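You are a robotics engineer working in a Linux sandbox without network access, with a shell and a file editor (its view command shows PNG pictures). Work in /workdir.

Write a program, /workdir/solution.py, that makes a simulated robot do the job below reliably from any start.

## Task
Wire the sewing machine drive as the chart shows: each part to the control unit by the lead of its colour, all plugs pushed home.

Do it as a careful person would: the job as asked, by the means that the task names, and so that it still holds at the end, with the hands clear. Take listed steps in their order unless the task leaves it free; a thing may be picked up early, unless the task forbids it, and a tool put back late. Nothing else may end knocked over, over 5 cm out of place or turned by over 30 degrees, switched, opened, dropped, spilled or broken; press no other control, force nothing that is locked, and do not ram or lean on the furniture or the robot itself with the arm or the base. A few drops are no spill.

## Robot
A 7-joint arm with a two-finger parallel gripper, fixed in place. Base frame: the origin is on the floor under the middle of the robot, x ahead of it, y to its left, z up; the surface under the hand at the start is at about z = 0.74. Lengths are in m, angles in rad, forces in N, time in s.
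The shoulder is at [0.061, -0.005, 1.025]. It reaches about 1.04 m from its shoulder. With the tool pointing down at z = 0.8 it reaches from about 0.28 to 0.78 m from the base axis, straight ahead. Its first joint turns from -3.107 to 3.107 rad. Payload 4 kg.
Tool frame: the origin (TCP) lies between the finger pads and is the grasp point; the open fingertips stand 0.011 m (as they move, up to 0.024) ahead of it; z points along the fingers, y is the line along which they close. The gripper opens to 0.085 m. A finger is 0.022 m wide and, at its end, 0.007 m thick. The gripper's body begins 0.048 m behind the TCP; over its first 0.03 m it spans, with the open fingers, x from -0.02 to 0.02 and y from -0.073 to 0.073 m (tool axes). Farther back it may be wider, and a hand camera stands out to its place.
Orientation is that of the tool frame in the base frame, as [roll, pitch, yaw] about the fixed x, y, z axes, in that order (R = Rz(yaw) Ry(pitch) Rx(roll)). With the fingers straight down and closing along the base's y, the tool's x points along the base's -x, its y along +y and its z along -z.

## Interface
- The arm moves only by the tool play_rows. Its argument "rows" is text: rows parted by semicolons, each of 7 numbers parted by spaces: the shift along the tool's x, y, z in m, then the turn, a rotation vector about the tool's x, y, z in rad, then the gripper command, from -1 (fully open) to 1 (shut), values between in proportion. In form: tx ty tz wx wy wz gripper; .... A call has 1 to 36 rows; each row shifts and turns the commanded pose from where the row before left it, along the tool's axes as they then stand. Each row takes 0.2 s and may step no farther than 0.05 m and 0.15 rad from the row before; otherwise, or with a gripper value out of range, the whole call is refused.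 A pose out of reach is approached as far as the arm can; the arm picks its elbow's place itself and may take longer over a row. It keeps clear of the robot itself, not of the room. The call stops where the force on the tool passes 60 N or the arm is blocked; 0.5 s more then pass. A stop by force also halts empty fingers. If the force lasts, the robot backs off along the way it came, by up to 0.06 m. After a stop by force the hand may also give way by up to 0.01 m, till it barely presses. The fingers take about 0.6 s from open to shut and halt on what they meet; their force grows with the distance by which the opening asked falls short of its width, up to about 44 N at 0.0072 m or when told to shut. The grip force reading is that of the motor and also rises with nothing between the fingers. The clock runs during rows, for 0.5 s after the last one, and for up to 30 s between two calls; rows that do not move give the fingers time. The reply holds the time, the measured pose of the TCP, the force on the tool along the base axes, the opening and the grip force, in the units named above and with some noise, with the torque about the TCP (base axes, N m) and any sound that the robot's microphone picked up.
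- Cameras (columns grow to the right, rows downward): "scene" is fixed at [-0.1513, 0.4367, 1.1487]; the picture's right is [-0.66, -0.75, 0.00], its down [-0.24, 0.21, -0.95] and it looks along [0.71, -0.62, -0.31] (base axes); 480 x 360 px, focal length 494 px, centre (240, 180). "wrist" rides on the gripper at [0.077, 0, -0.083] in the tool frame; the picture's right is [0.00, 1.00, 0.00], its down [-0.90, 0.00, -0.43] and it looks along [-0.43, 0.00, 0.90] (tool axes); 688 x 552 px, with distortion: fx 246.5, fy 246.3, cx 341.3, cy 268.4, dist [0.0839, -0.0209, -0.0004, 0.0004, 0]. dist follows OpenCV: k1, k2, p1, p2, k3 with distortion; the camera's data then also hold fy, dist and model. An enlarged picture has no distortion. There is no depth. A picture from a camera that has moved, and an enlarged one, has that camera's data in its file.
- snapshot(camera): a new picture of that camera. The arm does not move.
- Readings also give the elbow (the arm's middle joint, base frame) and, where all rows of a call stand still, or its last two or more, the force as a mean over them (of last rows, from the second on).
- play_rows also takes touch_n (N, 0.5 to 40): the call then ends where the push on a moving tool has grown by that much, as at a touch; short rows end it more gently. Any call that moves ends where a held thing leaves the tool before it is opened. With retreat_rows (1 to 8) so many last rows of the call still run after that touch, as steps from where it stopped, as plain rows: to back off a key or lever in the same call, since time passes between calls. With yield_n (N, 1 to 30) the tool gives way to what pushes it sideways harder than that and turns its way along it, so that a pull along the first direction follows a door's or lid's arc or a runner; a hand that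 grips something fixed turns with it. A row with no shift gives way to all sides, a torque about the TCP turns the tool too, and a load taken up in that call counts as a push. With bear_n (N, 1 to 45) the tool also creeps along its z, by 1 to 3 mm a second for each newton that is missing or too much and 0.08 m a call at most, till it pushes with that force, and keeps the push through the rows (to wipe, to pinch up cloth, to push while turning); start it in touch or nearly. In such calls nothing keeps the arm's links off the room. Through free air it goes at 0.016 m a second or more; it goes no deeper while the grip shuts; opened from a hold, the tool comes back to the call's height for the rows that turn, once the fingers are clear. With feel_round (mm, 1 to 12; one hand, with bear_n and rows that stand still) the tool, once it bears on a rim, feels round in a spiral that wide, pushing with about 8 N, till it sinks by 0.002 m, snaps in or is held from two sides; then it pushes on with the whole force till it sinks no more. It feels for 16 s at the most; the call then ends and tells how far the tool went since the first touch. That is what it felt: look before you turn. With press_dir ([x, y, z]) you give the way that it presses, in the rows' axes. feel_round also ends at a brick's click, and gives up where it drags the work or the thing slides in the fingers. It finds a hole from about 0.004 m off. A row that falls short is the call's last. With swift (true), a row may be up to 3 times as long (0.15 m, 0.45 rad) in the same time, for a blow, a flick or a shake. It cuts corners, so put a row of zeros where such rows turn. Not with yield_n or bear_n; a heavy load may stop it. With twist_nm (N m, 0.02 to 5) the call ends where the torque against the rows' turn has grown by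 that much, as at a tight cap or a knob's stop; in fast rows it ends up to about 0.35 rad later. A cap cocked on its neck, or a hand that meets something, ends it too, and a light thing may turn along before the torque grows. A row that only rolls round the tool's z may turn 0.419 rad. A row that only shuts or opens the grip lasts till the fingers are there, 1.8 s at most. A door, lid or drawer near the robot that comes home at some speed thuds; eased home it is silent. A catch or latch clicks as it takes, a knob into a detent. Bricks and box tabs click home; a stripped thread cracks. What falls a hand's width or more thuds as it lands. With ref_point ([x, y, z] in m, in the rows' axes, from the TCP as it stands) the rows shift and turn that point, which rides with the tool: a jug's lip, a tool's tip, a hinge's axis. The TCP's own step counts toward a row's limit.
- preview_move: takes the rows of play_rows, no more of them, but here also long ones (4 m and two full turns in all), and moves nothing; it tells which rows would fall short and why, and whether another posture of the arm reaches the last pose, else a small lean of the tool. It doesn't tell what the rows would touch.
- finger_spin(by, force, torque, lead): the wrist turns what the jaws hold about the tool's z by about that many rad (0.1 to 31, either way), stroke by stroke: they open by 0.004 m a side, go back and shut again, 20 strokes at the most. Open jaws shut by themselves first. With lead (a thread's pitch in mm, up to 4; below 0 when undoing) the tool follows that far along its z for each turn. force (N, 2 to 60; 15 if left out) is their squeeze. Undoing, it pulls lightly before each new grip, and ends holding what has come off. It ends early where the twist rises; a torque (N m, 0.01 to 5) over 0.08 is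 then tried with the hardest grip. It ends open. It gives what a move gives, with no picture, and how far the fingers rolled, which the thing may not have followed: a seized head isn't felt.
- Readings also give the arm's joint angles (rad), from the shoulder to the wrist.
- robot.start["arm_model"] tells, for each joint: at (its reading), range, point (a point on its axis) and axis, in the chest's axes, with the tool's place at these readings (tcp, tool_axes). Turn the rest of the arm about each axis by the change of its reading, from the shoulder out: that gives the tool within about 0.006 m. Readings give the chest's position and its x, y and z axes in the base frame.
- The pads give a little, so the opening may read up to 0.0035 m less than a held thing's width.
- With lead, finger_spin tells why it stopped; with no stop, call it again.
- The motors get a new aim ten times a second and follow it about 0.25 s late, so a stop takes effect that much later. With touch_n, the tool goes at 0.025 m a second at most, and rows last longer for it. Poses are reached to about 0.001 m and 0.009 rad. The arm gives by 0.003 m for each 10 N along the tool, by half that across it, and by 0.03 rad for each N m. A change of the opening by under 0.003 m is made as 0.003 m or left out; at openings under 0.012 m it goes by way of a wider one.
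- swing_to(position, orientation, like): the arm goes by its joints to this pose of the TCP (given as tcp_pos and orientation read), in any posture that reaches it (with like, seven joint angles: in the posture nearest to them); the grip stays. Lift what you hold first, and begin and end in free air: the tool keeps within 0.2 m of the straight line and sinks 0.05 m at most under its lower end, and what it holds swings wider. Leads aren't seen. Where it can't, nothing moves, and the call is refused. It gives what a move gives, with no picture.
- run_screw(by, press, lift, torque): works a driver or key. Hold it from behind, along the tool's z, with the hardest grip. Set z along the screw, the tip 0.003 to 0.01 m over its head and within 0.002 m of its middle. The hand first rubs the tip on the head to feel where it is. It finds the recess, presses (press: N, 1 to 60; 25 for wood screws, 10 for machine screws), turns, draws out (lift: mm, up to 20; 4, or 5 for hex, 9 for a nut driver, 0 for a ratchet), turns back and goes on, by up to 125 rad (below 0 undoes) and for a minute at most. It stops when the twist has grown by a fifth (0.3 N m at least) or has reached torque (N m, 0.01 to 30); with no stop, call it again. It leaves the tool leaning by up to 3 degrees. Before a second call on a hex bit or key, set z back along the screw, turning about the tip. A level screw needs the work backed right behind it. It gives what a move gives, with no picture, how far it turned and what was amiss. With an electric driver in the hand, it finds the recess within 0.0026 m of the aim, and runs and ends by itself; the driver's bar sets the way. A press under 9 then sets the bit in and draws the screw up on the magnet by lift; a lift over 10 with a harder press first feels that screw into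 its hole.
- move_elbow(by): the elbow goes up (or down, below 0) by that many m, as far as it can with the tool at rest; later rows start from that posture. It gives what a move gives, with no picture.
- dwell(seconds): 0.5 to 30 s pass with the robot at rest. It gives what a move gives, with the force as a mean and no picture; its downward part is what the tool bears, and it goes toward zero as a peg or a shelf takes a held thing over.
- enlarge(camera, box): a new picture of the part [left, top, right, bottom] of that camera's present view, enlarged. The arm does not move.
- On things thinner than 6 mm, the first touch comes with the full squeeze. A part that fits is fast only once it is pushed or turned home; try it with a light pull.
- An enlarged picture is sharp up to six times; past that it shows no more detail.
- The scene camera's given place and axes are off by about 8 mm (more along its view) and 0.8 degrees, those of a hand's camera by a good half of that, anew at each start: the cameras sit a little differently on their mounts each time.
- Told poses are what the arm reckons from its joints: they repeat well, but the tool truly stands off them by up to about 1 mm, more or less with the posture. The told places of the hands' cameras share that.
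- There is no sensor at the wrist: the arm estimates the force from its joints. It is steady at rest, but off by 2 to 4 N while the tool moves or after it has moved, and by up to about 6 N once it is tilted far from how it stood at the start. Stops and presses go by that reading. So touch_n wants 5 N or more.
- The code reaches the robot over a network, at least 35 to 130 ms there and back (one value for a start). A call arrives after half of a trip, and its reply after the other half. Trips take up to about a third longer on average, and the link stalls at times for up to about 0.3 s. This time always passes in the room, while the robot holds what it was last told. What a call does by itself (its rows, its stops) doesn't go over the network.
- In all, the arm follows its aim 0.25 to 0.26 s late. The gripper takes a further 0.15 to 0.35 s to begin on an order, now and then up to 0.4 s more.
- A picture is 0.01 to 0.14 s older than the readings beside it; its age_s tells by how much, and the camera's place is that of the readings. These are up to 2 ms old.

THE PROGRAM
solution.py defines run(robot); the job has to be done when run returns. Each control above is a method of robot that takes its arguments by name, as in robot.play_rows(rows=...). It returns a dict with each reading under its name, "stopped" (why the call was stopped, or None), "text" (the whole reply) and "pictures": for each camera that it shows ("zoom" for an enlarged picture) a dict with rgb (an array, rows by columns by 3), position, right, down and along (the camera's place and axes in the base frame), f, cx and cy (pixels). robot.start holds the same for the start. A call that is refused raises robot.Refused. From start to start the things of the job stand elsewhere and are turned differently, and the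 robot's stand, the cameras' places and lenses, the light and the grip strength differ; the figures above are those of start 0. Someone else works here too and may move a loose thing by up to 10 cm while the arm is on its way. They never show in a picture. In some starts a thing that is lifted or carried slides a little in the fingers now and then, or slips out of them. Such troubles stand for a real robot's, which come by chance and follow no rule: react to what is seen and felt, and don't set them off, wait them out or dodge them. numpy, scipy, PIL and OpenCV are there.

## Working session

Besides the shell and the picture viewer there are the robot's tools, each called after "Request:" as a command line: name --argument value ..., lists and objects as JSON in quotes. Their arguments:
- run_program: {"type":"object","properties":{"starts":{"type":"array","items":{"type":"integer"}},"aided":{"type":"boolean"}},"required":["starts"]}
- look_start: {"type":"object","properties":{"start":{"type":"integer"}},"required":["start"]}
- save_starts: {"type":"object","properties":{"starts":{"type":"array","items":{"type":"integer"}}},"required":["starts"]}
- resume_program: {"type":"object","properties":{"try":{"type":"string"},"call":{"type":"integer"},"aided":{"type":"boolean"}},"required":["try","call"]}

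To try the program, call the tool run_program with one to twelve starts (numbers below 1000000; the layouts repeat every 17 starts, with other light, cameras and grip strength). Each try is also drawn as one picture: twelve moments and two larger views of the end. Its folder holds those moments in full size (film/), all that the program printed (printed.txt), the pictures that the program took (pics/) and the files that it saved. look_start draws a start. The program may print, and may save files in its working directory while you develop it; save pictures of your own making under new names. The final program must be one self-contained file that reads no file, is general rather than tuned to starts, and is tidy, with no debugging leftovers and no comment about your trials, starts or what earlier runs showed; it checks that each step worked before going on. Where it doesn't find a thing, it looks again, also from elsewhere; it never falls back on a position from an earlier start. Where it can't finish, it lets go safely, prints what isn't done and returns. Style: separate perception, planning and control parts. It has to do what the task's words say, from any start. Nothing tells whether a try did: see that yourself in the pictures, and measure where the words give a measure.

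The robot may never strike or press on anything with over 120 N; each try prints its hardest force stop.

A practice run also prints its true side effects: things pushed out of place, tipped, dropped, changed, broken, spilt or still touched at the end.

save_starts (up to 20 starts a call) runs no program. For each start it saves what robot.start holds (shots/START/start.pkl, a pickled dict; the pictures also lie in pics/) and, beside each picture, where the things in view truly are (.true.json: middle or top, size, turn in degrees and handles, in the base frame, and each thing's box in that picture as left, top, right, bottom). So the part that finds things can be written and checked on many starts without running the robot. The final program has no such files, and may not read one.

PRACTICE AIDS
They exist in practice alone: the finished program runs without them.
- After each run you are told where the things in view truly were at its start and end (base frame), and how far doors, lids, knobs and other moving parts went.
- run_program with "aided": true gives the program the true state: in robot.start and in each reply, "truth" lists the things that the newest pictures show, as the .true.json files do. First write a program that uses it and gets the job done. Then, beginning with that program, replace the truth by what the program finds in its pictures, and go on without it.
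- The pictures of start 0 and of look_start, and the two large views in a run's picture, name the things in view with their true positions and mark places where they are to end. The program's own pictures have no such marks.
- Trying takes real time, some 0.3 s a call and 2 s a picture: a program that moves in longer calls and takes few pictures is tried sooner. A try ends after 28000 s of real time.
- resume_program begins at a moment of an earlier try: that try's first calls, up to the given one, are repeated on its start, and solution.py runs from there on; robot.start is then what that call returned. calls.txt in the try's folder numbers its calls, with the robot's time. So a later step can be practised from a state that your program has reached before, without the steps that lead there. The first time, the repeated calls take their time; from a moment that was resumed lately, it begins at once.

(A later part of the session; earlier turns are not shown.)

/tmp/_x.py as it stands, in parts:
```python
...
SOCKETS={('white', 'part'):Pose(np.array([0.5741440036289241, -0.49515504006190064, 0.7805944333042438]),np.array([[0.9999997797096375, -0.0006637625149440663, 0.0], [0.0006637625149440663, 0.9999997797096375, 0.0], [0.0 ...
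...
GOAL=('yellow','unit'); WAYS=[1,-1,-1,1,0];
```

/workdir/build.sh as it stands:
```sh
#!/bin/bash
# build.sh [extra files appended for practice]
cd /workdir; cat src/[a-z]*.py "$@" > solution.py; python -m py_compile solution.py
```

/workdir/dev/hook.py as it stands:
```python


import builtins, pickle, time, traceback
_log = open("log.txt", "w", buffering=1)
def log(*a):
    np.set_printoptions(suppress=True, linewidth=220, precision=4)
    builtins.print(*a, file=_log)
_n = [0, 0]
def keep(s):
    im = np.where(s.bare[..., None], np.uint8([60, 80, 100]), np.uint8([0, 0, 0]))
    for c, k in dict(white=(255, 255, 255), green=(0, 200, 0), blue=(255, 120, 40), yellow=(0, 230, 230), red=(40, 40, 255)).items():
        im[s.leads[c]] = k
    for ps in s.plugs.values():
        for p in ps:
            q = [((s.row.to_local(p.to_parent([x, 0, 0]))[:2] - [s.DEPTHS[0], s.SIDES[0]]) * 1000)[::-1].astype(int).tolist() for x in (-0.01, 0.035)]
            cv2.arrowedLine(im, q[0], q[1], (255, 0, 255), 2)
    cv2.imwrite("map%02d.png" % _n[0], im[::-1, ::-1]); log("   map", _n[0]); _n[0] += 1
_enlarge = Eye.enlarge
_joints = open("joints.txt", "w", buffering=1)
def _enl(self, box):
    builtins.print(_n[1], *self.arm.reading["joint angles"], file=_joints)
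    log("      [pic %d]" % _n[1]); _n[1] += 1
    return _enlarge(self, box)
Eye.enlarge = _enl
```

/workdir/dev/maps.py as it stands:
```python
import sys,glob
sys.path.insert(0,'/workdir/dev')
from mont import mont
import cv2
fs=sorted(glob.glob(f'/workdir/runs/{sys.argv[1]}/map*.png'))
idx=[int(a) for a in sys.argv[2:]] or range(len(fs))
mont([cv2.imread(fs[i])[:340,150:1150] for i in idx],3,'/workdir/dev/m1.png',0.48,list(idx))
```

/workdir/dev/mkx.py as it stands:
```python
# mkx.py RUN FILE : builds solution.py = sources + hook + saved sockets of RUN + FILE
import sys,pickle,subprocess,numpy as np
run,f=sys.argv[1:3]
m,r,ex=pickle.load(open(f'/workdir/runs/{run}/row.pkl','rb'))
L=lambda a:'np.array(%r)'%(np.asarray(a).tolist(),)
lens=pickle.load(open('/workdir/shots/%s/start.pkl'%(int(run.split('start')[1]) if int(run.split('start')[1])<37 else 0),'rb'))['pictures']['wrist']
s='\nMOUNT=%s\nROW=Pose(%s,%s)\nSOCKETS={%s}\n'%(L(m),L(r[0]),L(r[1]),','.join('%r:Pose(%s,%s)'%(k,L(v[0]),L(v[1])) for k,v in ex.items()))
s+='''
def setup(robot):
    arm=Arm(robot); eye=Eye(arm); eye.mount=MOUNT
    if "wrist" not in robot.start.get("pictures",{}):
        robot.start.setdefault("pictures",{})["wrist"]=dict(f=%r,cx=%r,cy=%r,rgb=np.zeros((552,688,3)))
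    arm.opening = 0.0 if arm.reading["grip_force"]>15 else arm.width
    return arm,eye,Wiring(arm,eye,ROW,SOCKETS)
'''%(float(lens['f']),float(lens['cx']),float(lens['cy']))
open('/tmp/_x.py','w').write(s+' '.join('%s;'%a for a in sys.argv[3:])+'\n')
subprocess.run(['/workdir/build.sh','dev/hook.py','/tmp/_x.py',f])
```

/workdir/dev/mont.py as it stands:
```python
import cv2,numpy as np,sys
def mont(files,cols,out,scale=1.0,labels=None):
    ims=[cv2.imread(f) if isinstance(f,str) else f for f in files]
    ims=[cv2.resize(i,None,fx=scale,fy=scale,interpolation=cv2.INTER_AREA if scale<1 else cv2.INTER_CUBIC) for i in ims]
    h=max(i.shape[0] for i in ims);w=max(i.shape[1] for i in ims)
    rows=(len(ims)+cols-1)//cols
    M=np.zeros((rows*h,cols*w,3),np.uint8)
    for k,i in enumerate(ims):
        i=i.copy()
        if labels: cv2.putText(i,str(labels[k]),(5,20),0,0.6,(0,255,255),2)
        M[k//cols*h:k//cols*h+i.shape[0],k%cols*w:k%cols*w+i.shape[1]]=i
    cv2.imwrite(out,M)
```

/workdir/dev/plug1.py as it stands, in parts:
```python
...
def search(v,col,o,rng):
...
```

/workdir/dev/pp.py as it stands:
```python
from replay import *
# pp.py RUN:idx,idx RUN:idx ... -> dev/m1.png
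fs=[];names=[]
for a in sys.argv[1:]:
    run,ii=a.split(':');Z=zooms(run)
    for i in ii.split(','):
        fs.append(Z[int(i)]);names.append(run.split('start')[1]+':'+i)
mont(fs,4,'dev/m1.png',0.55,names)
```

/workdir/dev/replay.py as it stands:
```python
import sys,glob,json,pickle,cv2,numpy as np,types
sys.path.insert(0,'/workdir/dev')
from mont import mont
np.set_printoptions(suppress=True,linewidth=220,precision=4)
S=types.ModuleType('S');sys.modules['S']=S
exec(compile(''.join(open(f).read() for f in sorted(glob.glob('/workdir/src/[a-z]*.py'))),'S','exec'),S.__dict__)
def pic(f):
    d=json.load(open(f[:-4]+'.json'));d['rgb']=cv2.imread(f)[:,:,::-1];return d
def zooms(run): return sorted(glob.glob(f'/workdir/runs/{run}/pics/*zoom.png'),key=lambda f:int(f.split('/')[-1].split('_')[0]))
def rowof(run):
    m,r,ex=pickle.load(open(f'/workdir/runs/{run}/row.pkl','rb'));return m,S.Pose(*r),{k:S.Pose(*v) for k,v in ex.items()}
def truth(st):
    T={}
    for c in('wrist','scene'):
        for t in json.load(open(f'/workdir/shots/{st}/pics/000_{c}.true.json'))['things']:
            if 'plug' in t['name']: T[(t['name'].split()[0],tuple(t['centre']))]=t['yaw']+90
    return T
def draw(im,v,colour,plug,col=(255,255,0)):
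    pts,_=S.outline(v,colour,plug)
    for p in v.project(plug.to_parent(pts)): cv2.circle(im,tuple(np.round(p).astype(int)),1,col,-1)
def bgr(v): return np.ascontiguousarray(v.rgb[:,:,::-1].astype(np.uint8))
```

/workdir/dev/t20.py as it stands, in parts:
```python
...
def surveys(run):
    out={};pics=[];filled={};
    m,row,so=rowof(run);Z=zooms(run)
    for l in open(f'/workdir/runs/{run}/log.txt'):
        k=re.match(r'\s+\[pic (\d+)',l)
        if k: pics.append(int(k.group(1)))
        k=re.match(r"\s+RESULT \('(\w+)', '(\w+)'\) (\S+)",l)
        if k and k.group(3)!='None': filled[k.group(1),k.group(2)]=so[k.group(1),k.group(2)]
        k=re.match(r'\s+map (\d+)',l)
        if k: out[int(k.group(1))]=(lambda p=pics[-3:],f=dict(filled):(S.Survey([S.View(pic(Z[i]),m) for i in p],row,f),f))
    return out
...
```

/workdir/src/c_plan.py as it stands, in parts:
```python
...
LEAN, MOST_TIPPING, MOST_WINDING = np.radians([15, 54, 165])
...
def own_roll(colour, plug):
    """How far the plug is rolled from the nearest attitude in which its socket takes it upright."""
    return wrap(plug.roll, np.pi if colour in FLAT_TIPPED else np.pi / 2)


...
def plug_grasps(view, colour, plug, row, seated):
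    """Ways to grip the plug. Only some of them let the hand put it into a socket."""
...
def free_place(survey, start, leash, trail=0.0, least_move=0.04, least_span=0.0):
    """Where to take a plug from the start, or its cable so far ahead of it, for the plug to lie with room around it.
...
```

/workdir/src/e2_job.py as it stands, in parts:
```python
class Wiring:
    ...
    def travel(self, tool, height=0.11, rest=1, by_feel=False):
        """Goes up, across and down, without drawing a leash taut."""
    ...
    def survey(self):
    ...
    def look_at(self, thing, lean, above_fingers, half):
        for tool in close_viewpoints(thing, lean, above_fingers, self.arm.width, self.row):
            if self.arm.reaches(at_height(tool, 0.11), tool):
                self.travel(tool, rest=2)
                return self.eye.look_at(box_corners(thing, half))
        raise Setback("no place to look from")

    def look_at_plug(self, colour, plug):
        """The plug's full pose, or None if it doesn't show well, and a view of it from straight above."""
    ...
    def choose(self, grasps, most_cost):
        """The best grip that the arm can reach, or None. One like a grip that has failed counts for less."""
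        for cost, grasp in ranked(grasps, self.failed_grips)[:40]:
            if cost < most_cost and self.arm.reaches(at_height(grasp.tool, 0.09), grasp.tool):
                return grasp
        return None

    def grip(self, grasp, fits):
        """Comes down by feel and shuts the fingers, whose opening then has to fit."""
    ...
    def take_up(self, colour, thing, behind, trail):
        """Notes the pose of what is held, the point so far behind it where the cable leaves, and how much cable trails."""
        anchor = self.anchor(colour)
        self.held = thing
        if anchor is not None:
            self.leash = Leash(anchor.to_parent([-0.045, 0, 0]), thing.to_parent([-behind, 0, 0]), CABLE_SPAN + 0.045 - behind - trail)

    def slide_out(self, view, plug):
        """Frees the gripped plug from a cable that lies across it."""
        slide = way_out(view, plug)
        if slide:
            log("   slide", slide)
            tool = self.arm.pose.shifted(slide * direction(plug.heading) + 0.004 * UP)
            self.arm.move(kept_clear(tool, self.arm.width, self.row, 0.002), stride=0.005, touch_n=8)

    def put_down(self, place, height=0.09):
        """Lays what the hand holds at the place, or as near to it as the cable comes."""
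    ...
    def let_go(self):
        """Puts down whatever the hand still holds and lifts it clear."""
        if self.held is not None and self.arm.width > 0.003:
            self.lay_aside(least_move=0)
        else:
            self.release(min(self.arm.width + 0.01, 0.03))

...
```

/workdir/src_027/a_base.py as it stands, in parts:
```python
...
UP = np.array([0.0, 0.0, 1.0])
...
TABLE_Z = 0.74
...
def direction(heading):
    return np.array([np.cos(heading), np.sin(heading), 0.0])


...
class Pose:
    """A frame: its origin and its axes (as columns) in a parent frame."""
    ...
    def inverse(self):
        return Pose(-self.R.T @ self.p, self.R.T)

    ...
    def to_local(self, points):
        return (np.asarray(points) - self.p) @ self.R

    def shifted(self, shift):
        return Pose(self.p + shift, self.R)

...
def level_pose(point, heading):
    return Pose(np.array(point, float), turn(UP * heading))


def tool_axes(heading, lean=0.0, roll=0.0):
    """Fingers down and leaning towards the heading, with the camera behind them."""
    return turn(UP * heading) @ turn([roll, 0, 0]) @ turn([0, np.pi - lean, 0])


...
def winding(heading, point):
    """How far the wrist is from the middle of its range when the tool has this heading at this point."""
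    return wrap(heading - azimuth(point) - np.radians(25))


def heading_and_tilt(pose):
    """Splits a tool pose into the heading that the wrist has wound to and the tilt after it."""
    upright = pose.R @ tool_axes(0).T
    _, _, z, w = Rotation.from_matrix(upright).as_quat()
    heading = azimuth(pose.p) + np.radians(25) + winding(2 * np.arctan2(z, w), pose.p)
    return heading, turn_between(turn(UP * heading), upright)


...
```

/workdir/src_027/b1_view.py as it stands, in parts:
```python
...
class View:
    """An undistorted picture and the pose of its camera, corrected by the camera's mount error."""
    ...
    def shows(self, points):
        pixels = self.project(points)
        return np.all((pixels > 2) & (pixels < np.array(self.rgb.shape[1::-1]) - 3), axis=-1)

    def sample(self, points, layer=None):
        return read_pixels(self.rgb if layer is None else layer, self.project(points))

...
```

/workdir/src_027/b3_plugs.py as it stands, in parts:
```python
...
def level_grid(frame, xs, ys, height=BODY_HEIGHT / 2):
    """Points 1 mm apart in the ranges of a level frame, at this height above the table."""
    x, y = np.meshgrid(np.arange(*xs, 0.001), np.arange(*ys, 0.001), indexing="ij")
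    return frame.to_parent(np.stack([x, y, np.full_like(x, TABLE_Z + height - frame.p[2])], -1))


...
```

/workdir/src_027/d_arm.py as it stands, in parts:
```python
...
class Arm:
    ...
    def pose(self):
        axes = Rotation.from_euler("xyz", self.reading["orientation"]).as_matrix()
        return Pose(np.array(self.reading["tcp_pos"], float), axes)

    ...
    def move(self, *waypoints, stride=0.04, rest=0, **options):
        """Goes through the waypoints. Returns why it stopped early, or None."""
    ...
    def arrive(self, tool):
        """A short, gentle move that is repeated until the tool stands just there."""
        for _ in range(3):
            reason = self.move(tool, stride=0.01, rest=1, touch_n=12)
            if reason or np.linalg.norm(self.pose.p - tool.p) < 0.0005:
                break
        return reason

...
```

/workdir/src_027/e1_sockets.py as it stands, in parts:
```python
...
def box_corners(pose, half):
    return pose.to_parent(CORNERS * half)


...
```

View /workdir/dev/m1.png

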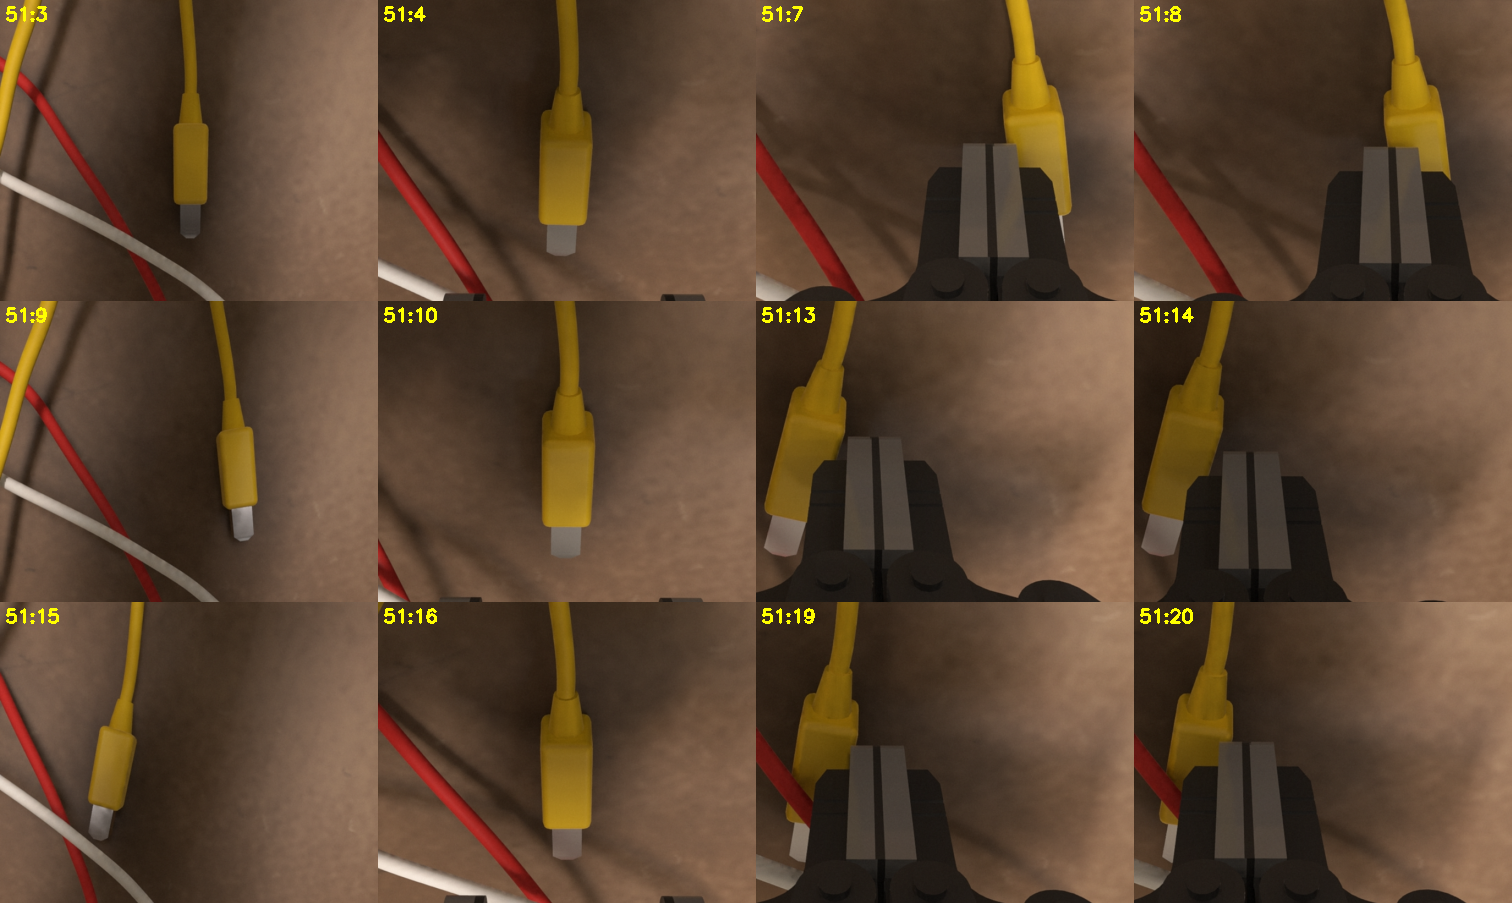

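```bash
cd /workdir && cat > dev/x4.py <<'E'
def run(robot):
    arm, eye, w = setup(robot)
    for key in SOCKETS:
        if key != GOAL:
            w.filled[key] = SOCKETS[key]; w.home[key] = 0.0005
    w.survey()
    rough = w.table.plugs[GOAL[0]][0]
    for way in WAYS:
        plug, view = w.look_at_plug(GOAL[0], rough)
        if plug is None: break
        rough = level_pose(plug.p, plug.heading)
        if way == 0 or abs(own_roll("yellow", plug)) < 0.5: break
        across = way * direction(plug.heading + np.pi / 2)
        axes = tool_axes(plug.heading)
        def at(t, press=0.0012):
            return Pose(np.append(plug.p[:2], TABLE_Z) + (0.009 * (1 - np.cos(t)) + 0.012 * np.sin(t) + 0.004 * t - 0.0025) * across
                        + (0.024 + 0.004 + 0.012 * np.cos(t) + 0.009 * np.sin(t) - press) * UP, axes)
        arm.opening = 0.0
        w.travel(at(0, -0.025), 0.09)
        arm.arrive(at(0, -0.006))
        f0 = arm.force
        log("down", arm.move(at(0, 0.002), stride=0.002, rest=2), (arm.pose.p - at(0, 0).p) * 1000, arm.force - f0)
        for ts in np.radians(np.arange(10, 91, 10)).reshape(3, 3):
            log("roll", way, arm.move(*[at(t) for t in ts], rest=2), (arm.pose.p - at(ts[-1], 0).p) * 1000, arm.force - f0)
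            eye.look_at(box_corners(rough.shifted(0.01 * across), [0.035, 0.03, 0.01]))
        arm.move(arm.pose.shifted(0.008 * UP), stride=0.002, rest=1)
        eye.look_at(box_corners(rough.shifted(0.01 * across), [0.035, 0.03, 0.01]))
        arm.move(arm.pose.shifted(0.05 * UP))
        arm.opening = 0.03
        rough = rough.shifted(0.014 * across)
E
python dev/mkx.py 027_start51 dev/x4.py "GOAL=('yellow','unit')" "WAYS=[1,-1,0]"
```

```text
(no output)
```

Request:
resume_program --try "027_start51" --call 651

```text
start 51: the program ran to its end; ended at 1307 s after 51 calls; force stops 0; side effects: none; picture: runs/030_start51/film.png
truly, at the start (base frame, m): green lead middle [0.446, -0.425, 0.743]; green plug middle [0.39, -0.296, 0.746], turned 14.0 degrees; green plug middle [0.434, -0.284, 0.746], turned 14.0 degrees; blue lead middle [0.332, -0.365, 0.743]; blue plug middle [0.303, -0.225, 0.746], turned 2.0 degrees; blue plug middle [0.349, -0.224, 0.746], turned 2.0 degrees; yellow lead middle [0.409, -0.016, 0.743]; yellow plug middle [0.369, -0.149, 0.746], turned 166.0 degrees; yellow plug middle [0.413, -0.16, 0.746], turned 166.0 degrees; white lead middle [0.465, 0.156, 0.743]; white plug middle [0.462, 0.017, 0.746], turned -172.0 degrees; white plug middle [0.507, 0.023, 0.746], turned -172.0 degrees; red lead middle [0.542, -0.388, 0.743]; red plug middle [0.493, -0.273, 0.746], turned 35.0 degrees; red plug middle [0.531, -0.246, 0.746], turned 35.0 degrees
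truly, at the end (base frame, m): green lead middle [0.438, 0.08, 0.758]; green plug middle [0.56, 0.205, 0.782], turned -89.0 degrees; green plug middle [0.56, -0.046, 0.782], turned -91.0 degrees; blue lead middle [0.426, -0.016, 0.759]; blue plug middle [0.561, 0.055, 0.782], turned -90.0 degrees; blue plug middle [0.561, -0.088, 0.782], turned -90.0 degrees; yellow lead middle [0.383, -0.276, 0.763]; yellow plug middle [0.446, -0.221, 0.748], turned 161.0 degrees; yellow plug middle [0.56, -0.304, 0.782], turned -92.0 degrees; white lead middle [0.475, -0.332, 0.776]; white plug middle [0.559, -0.172, 0.782], turned -89.0 degrees; red lead middle [0.449, -0.317, 0.756]; red plug middle [0.559, -0.405, 0.782], turned -91.0 degrees; red plug middle [0.559, -0.214, 0.782], turned -89.0 degrees; wiring chart middle [0.823, -0.114, 0.873], turned -85.0 degrees
```

```bash
cd /workdir && grep -vE "^\s+map" runs/030_start51/log.txt | cut -c1-170 | tr '\n' ';' | sed 's/  */ /g'; python dev/pp.py 030_start51:5,6,7,8,10
```

```text
 [pic 0]; [pic 1]; [pic 2];survey t=1257 y[(-129,-97,11)] [-0.257, 0.466, -1.004, 1.667, -2.73, -1.237, -0.838]; [pic 3]; [pic 4]; measure yellow [0.25 0.24 0.95 0.95] [ 0.4444 -0.2266 0.7479] [90. 0.7 11.4];down None [ 0.3346 -0.1133 0.1 ] [ 0.15 -2.92 8.55];roll 1 None [-0.3206 0.2714 -2.6923] [ 0.57 -5.52 3.41]; [pic 5];roll 1 None [ 0.1196 0.2848 -1.6942] [ 2.77 -4.72 2.02]; [pic 6];roll 1 None [-0.5533 0.8457 1.4 ] [-0.55 -0.55 8.49]; [pic 7]; [pic 8]; [pic 9]; [pic 10]; measure yellow [0.26 0.24 0.95 0.95] [ 0.4429 -0.2174 0.7476] [89.9 0.5 16.9];down None [-0.0067 -0.3871 0. ] [-0.04 1.36 5.46];roll -1 None [-0.3047 0.3131 -2.4923] [0.17 2.7 3.24]; [pic 11];roll -1 None [ 0.0578 0.1734 -1.8942] [0.91 1.04 1.43]; [pic 12];roll -1 None [-0.4217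 -0.4772 -1.1 ] [-0.77 1.24 3. ]; [pic 13]; [pic 14]; [pic 15]; [pic 16]; measure yellow [0.25 0.25 0.95 0.95] [ 0.4454 -0.2214 0.7473] [89.7 0.3 15.5];
```

```bash
cd /workdir && python dev/pp.py 030_start51:5,6,7,8,11,12,13,14
```

```text
(no output)
```

View /workdir/dev/m1.png

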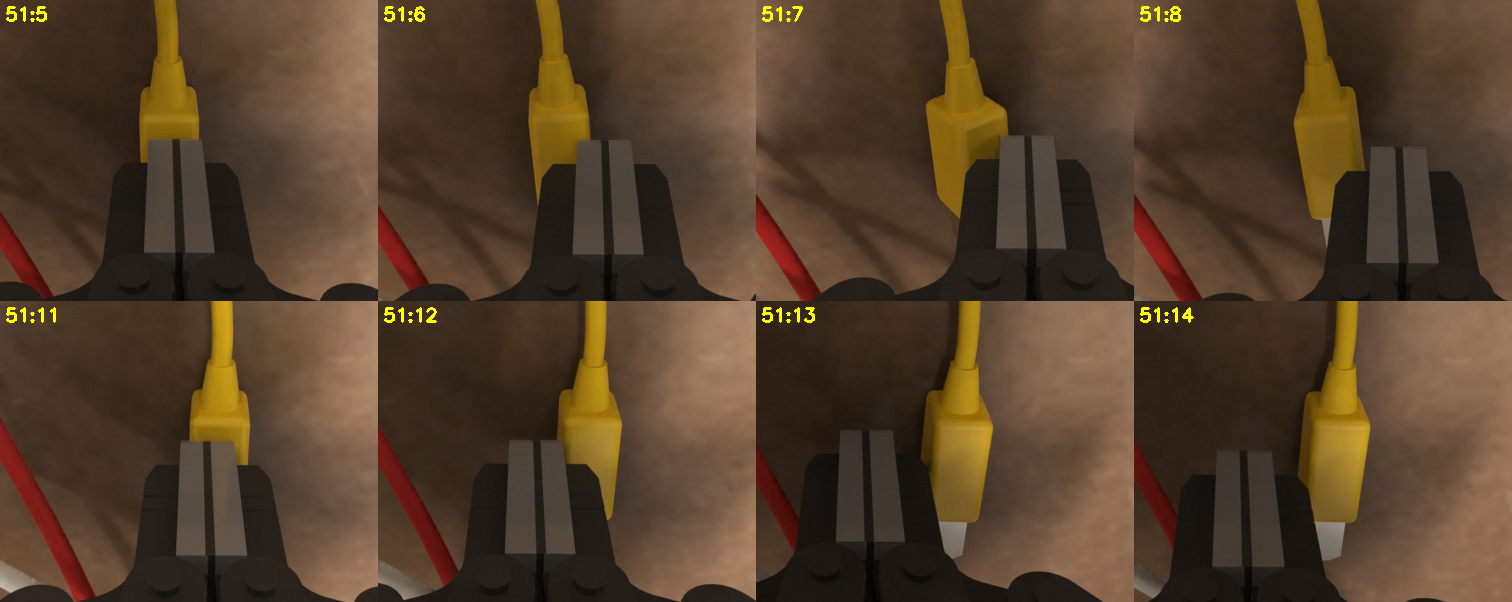

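```bash
cd /workdir && cat > dev/x4.py <<'E'
def run(robot):
    arm, eye, w = setup(robot)
    for key in SOCKETS:
        if key != GOAL:
            w.filled[key] = SOCKETS[key]; w.home[key] = 0.0005
    w.survey()
    rough = w.table.plugs[GOAL[0]][0]
    for way in WAYS:
        plug, view = w.look_at_plug(GOAL[0], rough)
        if plug is None: break
        rough = level_pose(plug.p, plug.heading)
        if way == 0 or abs(own_roll("yellow", plug)) < 0.5: break
        across = way * direction(plug.heading + np.pi / 2)
        axes = tool_axes(plug.heading)
        def at(x, z):
            return Pose(np.append(plug.p[:2], TABLE_Z) + (x - 13.5) / 1000 * across + (0.024 + z / 1000) * UP, axes)
        arm.opening = 0.0
        w.travel(at(-4, 35), 0.09)
        arm.arrive(at(-4, 10))
        f0 = arm.force
        for part in ([(-2, 10.5), (0, 11.5), (2, 12.8), (4, 14.1), (6, 15.2), (8, 16)], [(10, 16.5), (12, 16.7), (14, 16.6), (16, 16.2), (18, 15.6)], [(20, 14.8), (22, 14), (24, 13.3), (26, 13)]):
            log("roll", way, arm.move(*[at(*t) for t in part], rest=2), (arm.pose.p - at(*part[-1]).p) * 1000, arm.force - f0)
            eye.look_at(box_corners(rough.shifted(0.01 * across), [0.035, 0.03, 0.01]))
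        arm.move(arm.pose.shifted(0.008 * UP), stride=0.002, rest=1)
        eye.look_at(box_corners(rough.shifted(0.01 * across), [0.035, 0.03, 0.01]))
        arm.move(arm.pose.shifted(0.05 * UP))
        arm.opening = 0.03
        rough = rough.shifted(0.014 * across)
E
python dev/mkx.py 027_start51 dev/x4.py "GOAL=('yellow','unit')" "WAYS=[1,-1,0]"
```

```text
(no output)
```

Request:
resume_program --try "027_start51" --call 651

```text
start 51: the program ran to its end; ended at 1305 s after 48 calls; force stops 0; side effects: none; picture: runs/031_start51/film.png
truly, at the start (base frame, m): green lead middle [0.446, -0.425, 0.743]; green plug middle [0.39, -0.296, 0.746], turned 14.0 degrees; green plug middle [0.434, -0.284, 0.746], turned 14.0 degrees; blue lead middle [0.332, -0.365, 0.743]; blue plug middle [0.303, -0.225, 0.746], turned 2.0 degrees; blue plug middle [0.349, -0.224, 0.746], turned 2.0 degrees; yellow lead middle [0.409, -0.016, 0.743]; yellow plug middle [0.369, -0.149, 0.746], turned 166.0 degrees; yellow plug middle [0.413, -0.16, 0.746], turned 166.0 degrees; white lead middle [0.465, 0.156, 0.743]; white plug middle [0.462, 0.017, 0.746], turned -172.0 degrees; white plug middle [0.507, 0.023, 0.746], turned -172.0 degrees; red lead middle [0.542, -0.388, 0.743]; red plug middle [0.493, -0.273, 0.746], turned 35.0 degrees; red plug middle [0.531, -0.246, 0.746], turned 35.0 degrees
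truly, at the end (base frame, m): green lead middle [0.438, 0.08, 0.758]; green plug middle [0.56, 0.205, 0.782], turned -89.0 degrees; green plug middle [0.56, -0.046, 0.782], turned -91.0 degrees; blue lead middle [0.426, -0.016, 0.759]; blue plug middle [0.561, 0.055, 0.782], turned -90.0 degrees; blue plug middle [0.561, -0.088, 0.782], turned -90.0 degrees; yellow lead middle [0.383, -0.274, 0.763]; yellow plug middle [0.449, -0.228, 0.748], turned 154.0 degrees; yellow plug middle [0.56, -0.304, 0.782], turned -92.0 degrees; white lead middle [0.475, -0.332, 0.776]; white plug middle [0.558, -0.495, 0.782], turned 83.0 degrees; white plug middle [0.559, -0.172, 0.782], turned -89.0 degrees; red lead middle [0.449, -0.317, 0.756]; red plug middle [0.559, -0.405, 0.782], turned -91.0 degrees; red plug middle [0.559, -0.214, 0.782], turned -89.0 degrees; wiring chart middle [0.823, -0.114, 0.873], turned -85.0 degrees
```

```bash
cd /workdir && grep -vE "^\s+map" runs/031_start51/log.txt | cut -c1-170 | tr '\n' ';' | sed 's/  */ /g'; python dev/pp.py 031_start51:5,6,7,8,11,12,13,14 || python dev/pp.py 031_start51:5,6,7,8
```

```text
 [pic 0]; [pic 1]; [pic 2];survey t=1257 y[(-129,-97,11)] [-0.257, 0.466, -1.004, 1.667, -2.73, -1.237, -0.838]; [pic 3]; [pic 4]; measure yellow [0.25 0.23 0.95 0.95] [ 0.4443 -0.2266 0.748 ] [90.1 0.8 11.5];roll 1 None [-0.3055 0.3675 0.1 ] [ 0.09 0.07 -0.72]; [pic 5];roll 1 None [ 0.2818 -0.333 0.4 ] [-0.61 -0.16 2.6 ]; [pic 6];roll 1 None [ 1.1717 -2.6735 3.1 ] [ 1. -4.33 6.68]; [pic 7]; [pic 8]; [pic 9]; [pic 10]; measure yellow [0.32 0.24 0.95 0.95] [ 0.4425 -0.2121 0.7476] [89.9 0.3 17.3];roll -1 None [0.2033 0.2246 0.1 ] [-1.39 -0.68 -0.91]; [pic 11];roll -1 None [0.2343 0.4737 0.5 ] [-3.92 1.72 3.82]; [pic 12];roll -1 None [0.659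 0.4129 3. ] [-2.38 3.14 6.55]; [pic 13]; [pic 14]; [pic 15]; [pic 16]; measure yellow [0.26 0.26 0.95 0.95] [ 0.4487 -0.2285 0.7477] [90.1 0.5 10.9];
```

View /workdir/dev/m1.png

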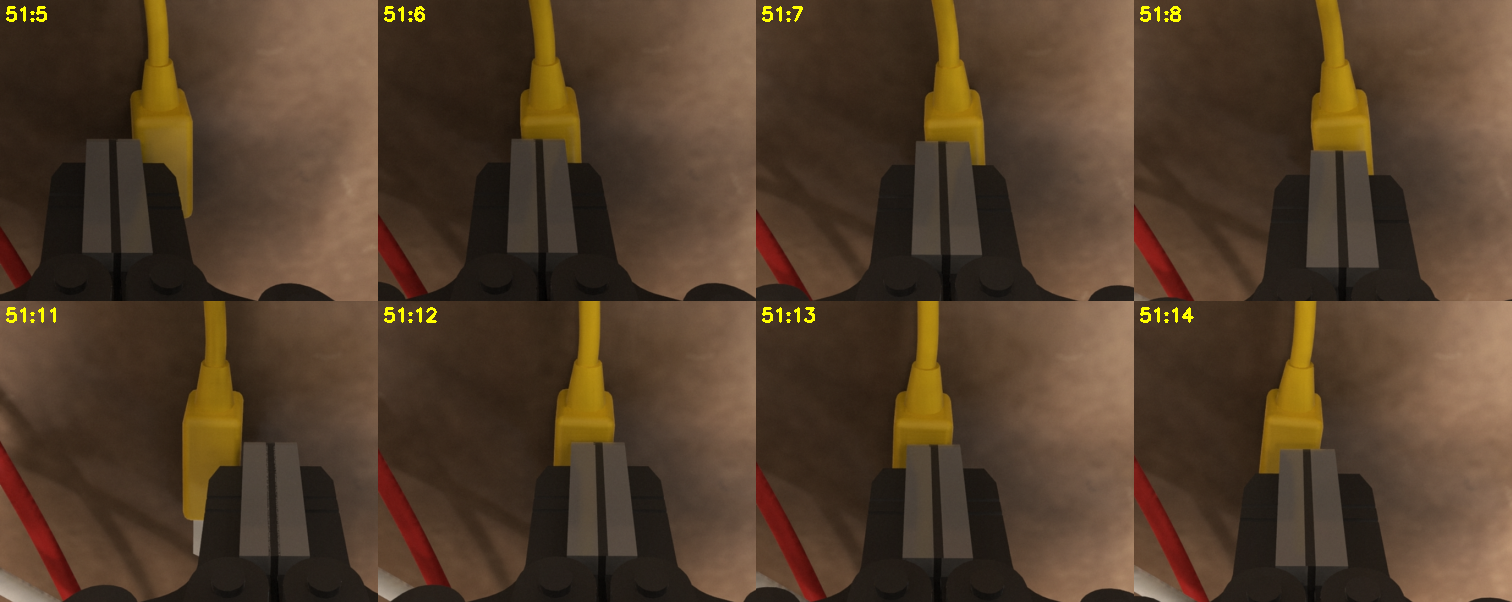

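```bash
cd /workdir && cat > dev/t26.py <<'E'
from replay import *
import re
run=sys.argv[1];want=[int(a) for a in sys.argv[4:]];m,row,so=rowof(sys.argv[1] if len(glob.glob(f'/workdir/runs/{run}/row.pkl')) else '027_start51')
side=float(sys.argv[2]);half=float(sys.argv[3])
Z=zooms(run);pic_i=0;maps={}
for l in open(f'/workdir/runs/{run}/log.txt'):
    a=re.search(r'\[pic (\d+)',l)
    if a: pic_i=int(a.group(1))
    a=re.match(r'\s+map (\d+)',l)
    if a: maps[int(a.group(1))]=pic_i
ims=[]
for k in want:
    vs=[S.View(pic(Z[i]),m) for i in range(maps[k]-2,maps[k]+1)]
    vs.sort(key=lambda v:abs(row.to_local(v.camera.p)[1]-side));vs=sorted(vs[:2],key=lambda v:-row.to_local(v.camera.p)[1])
    col=[]
    for v in vs:
        g=S.level_grid(row,(-0.31,0.0),(side-half,side+half),0.003)
        im=np.ascontiguousarray((v.sample(g)*v.shows(g)[...,None])[::-1,::-1,::-1].astype(np.uint8))
        cv2.putText(im,'%d cam%.2f'%(k,row.to_local(v.camera.p)[1]),(3,300),0,0.5,(255,255,255),1);col.append(im)
    ims.append(np.vstack(col))
cv2.imwrite('/workdir/dev/m1.png',np.hstack(ims))
E
cd dev; python t26.py 027_start51 -0.17 0.16 14 15 16 17 19
```

```text
(no output)
```

View /workdir/dev/m1.png

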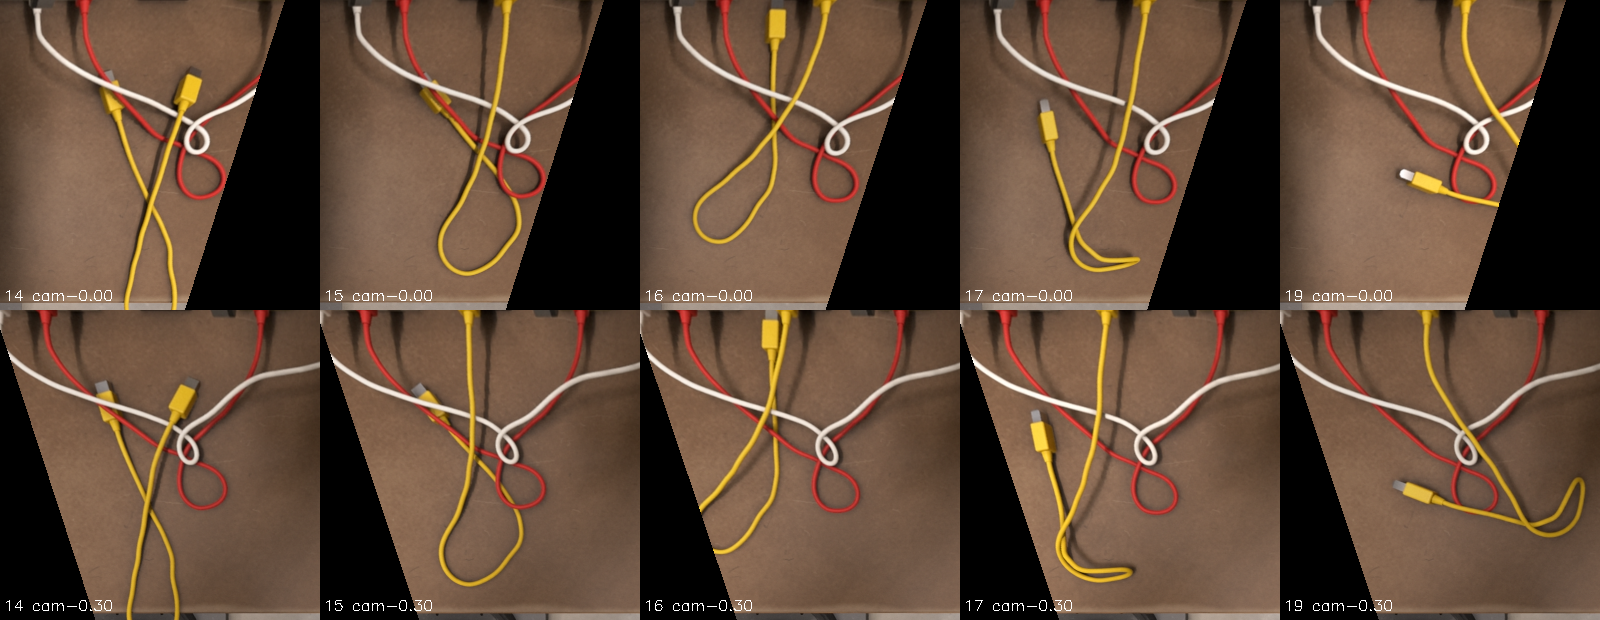

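```bash
cd /workdir && cat > dev/x5.py <<'E'
def run(robot):
    arm, eye, w = setup(robot)
    colour = GOAL[0]
    for key in SOCKETS:
        if key != GOAL:
            w.filled[key] = SOCKETS[key]; w.home[key] = 0.0005
    for way in WAYS:
      try:
        w.survey()
        rough = w.table.plugs[colour][0]
        plug, view = w.look_at_plug(colour, rough)
        if plug is None or way == 0: continue
        gs = plug_grasps(view, colour, plug, w.row, w.seated)
        for g in gs:
            room = MOST_WINDING - np.sign(way) * winding(heading_and_tilt(g.tool)[0], g.tool.p)
            g.cost += 100 * max(0, abs(way) - room) - 110 * (not g.fit_to_insert)
        grasp = w.choose(gs, 400)
        w.grip(grasp, lambda width: 0.005 < width < 0.021)
        w.take_up(colour, arm.pose.inverse() @ Pose(plug.p, grasp.thing.R), 0.045, 0.0)
        w.slide_out(view, plug)
        now = arm.pose @ w.held
        place = free_place(w.table, now.p, w.leash, least_move=0.0)
        wound = winding(heading_and_tilt(arm.pose)[0], place)
        swing = np.clip(wound + way, -MOST_WINDING, MOST_WINDING) - wound
        log("SWING", np.degrees(swing).round())
        w.put_down(level_pose(place, now.heading + swing), HEIGHT)
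      except (Setback, IndexError, AttributeError) as s:
        log("SETBACK", s); w.let_go()
E
python dev/mkx.py 027_start51 dev/x5.py "GOAL=('yellow','unit')" "WAYS=[1.6,1.6,1.6,-1.6,-1.6,-1.6,-1.6,-1.6,0]" "HEIGHT=0.2"
```

```text
(no output)
```

Request:
resume_program --try "027_start51" --call 651

```text
start 51: the program ran to its end; ended at 1666 s after 198 calls; force stops 0; side effects: none; picture: runs/032_start51/film.png
truly, at the start (base frame, m): green lead middle [0.446, -0.425, 0.743]; green plug middle [0.39, -0.296, 0.746], turned 14.0 degrees; green plug middle [0.434, -0.284, 0.746], turned 14.0 degrees; blue lead middle [0.332, -0.365, 0.743]; blue plug middle [0.303, -0.225, 0.746], turned 2.0 degrees; blue plug middle [0.349, -0.224, 0.746], turned 2.0 degrees; yellow lead middle [0.409, -0.016, 0.743]; yellow plug middle [0.369, -0.149, 0.746], turned 166.0 degrees; yellow plug middle [0.413, -0.16, 0.746], turned 166.0 degrees; white lead middle [0.465, 0.156, 0.743]; white plug middle [0.462, 0.017, 0.746], turned -172.0 degrees; white plug middle [0.507, 0.023, 0.746], turned -172.0 degrees; red lead middle [0.542, -0.388, 0.743]; red plug middle [0.493, -0.273, 0.746], turned 35.0 degrees; red plug middle [0.531, -0.246, 0.746], turned 35.0 degrees
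truly, at the end (base frame, m): green lead middle [0.438, 0.08, 0.758]; green plug middle [0.56, 0.205, 0.782], turned -89.0 degrees; green plug middle [0.56, -0.046, 0.782], turned -91.0 degrees; blue lead middle [0.426, -0.015, 0.759]; blue plug middle [0.561, 0.055, 0.782], turned -90.0 degrees; blue plug middle [0.561, -0.088, 0.782], turned -90.0 degrees; yellow lead middle [0.454, -0.193, 0.764]; yellow plug middle [0.49, -0.172, 0.749], turned -19.0 degrees; yellow plug middle [0.56, -0.304, 0.782], turned -92.0 degrees; white lead middle [0.48, -0.328, 0.772]; white plug middle [0.558, -0.495, 0.782], turned 74.0 degrees; white plug middle [0.558, -0.172, 0.781], turned -90.0 degrees; red lead middle [0.447, -0.319, 0.756]; red plug middle [0.559, -0.405, 0.782], turned -91.0 degrees; red plug middle [0.559, -0.214, 0.782], turned -89.0 degrees; wiring chart middle [0.823, -0.114, 0.873], turned -85.0 degrees
```

```bash
cd /workdir && grep -E "SWING|measure|SETB|survey|unseen|stop" runs/032_start51/log.txt | sed -E 's/survey t=[0-9]+ (\S+).*/\1/; s/measure yellow \[.*\] \[.*\] \[/roll [/' | cut -c1-100 | tr '\n' ';' | sed 's/  */ /g'; python dev/maps.py 032_start51 0 1 2 3 4 5 6 7 8
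```

```text
y[(-129,-97,11)]; roll [89.9 0.9 11.4];SWING 92.0; stop: stopped in row 6: the force on the tool changed by as much as was aske ; ;y[(-133,-51,64)]; roll [101.4 -0.7 63.6];SWING 92.0;y[(-183,-20,114)]; roll [103.6 -0.7 114.2];SWING 92.0;y[(-154,51,142)]; roll [134. -0.6 141.9];SWING -92.0; stop: stopped in row 6: the force on the tool changed by as much as was aske ; ;y[(-182,21,70)]; roll [84.3 10.5 69.6];SWING -92.0; stop: stopped in row 6: the force on the tool changed by as much as was aske ; ;y[(-136,22,8)]; roll [13.4 -0.4 9.1];SWING -92.0;y[(-131,-25,-51)]; roll [ -6.9 -0.8 -50.7];SWING -92.0;y[(-87,-6,-79)]; roll [-29.3 -0.9 -78.2];SWING -92.0; stop: stopped in row 6: the force on the tool changed by as much as was aske ; ;y[(-82,-41,-109)]; roll [ -22.5 -1. -108.8];
```

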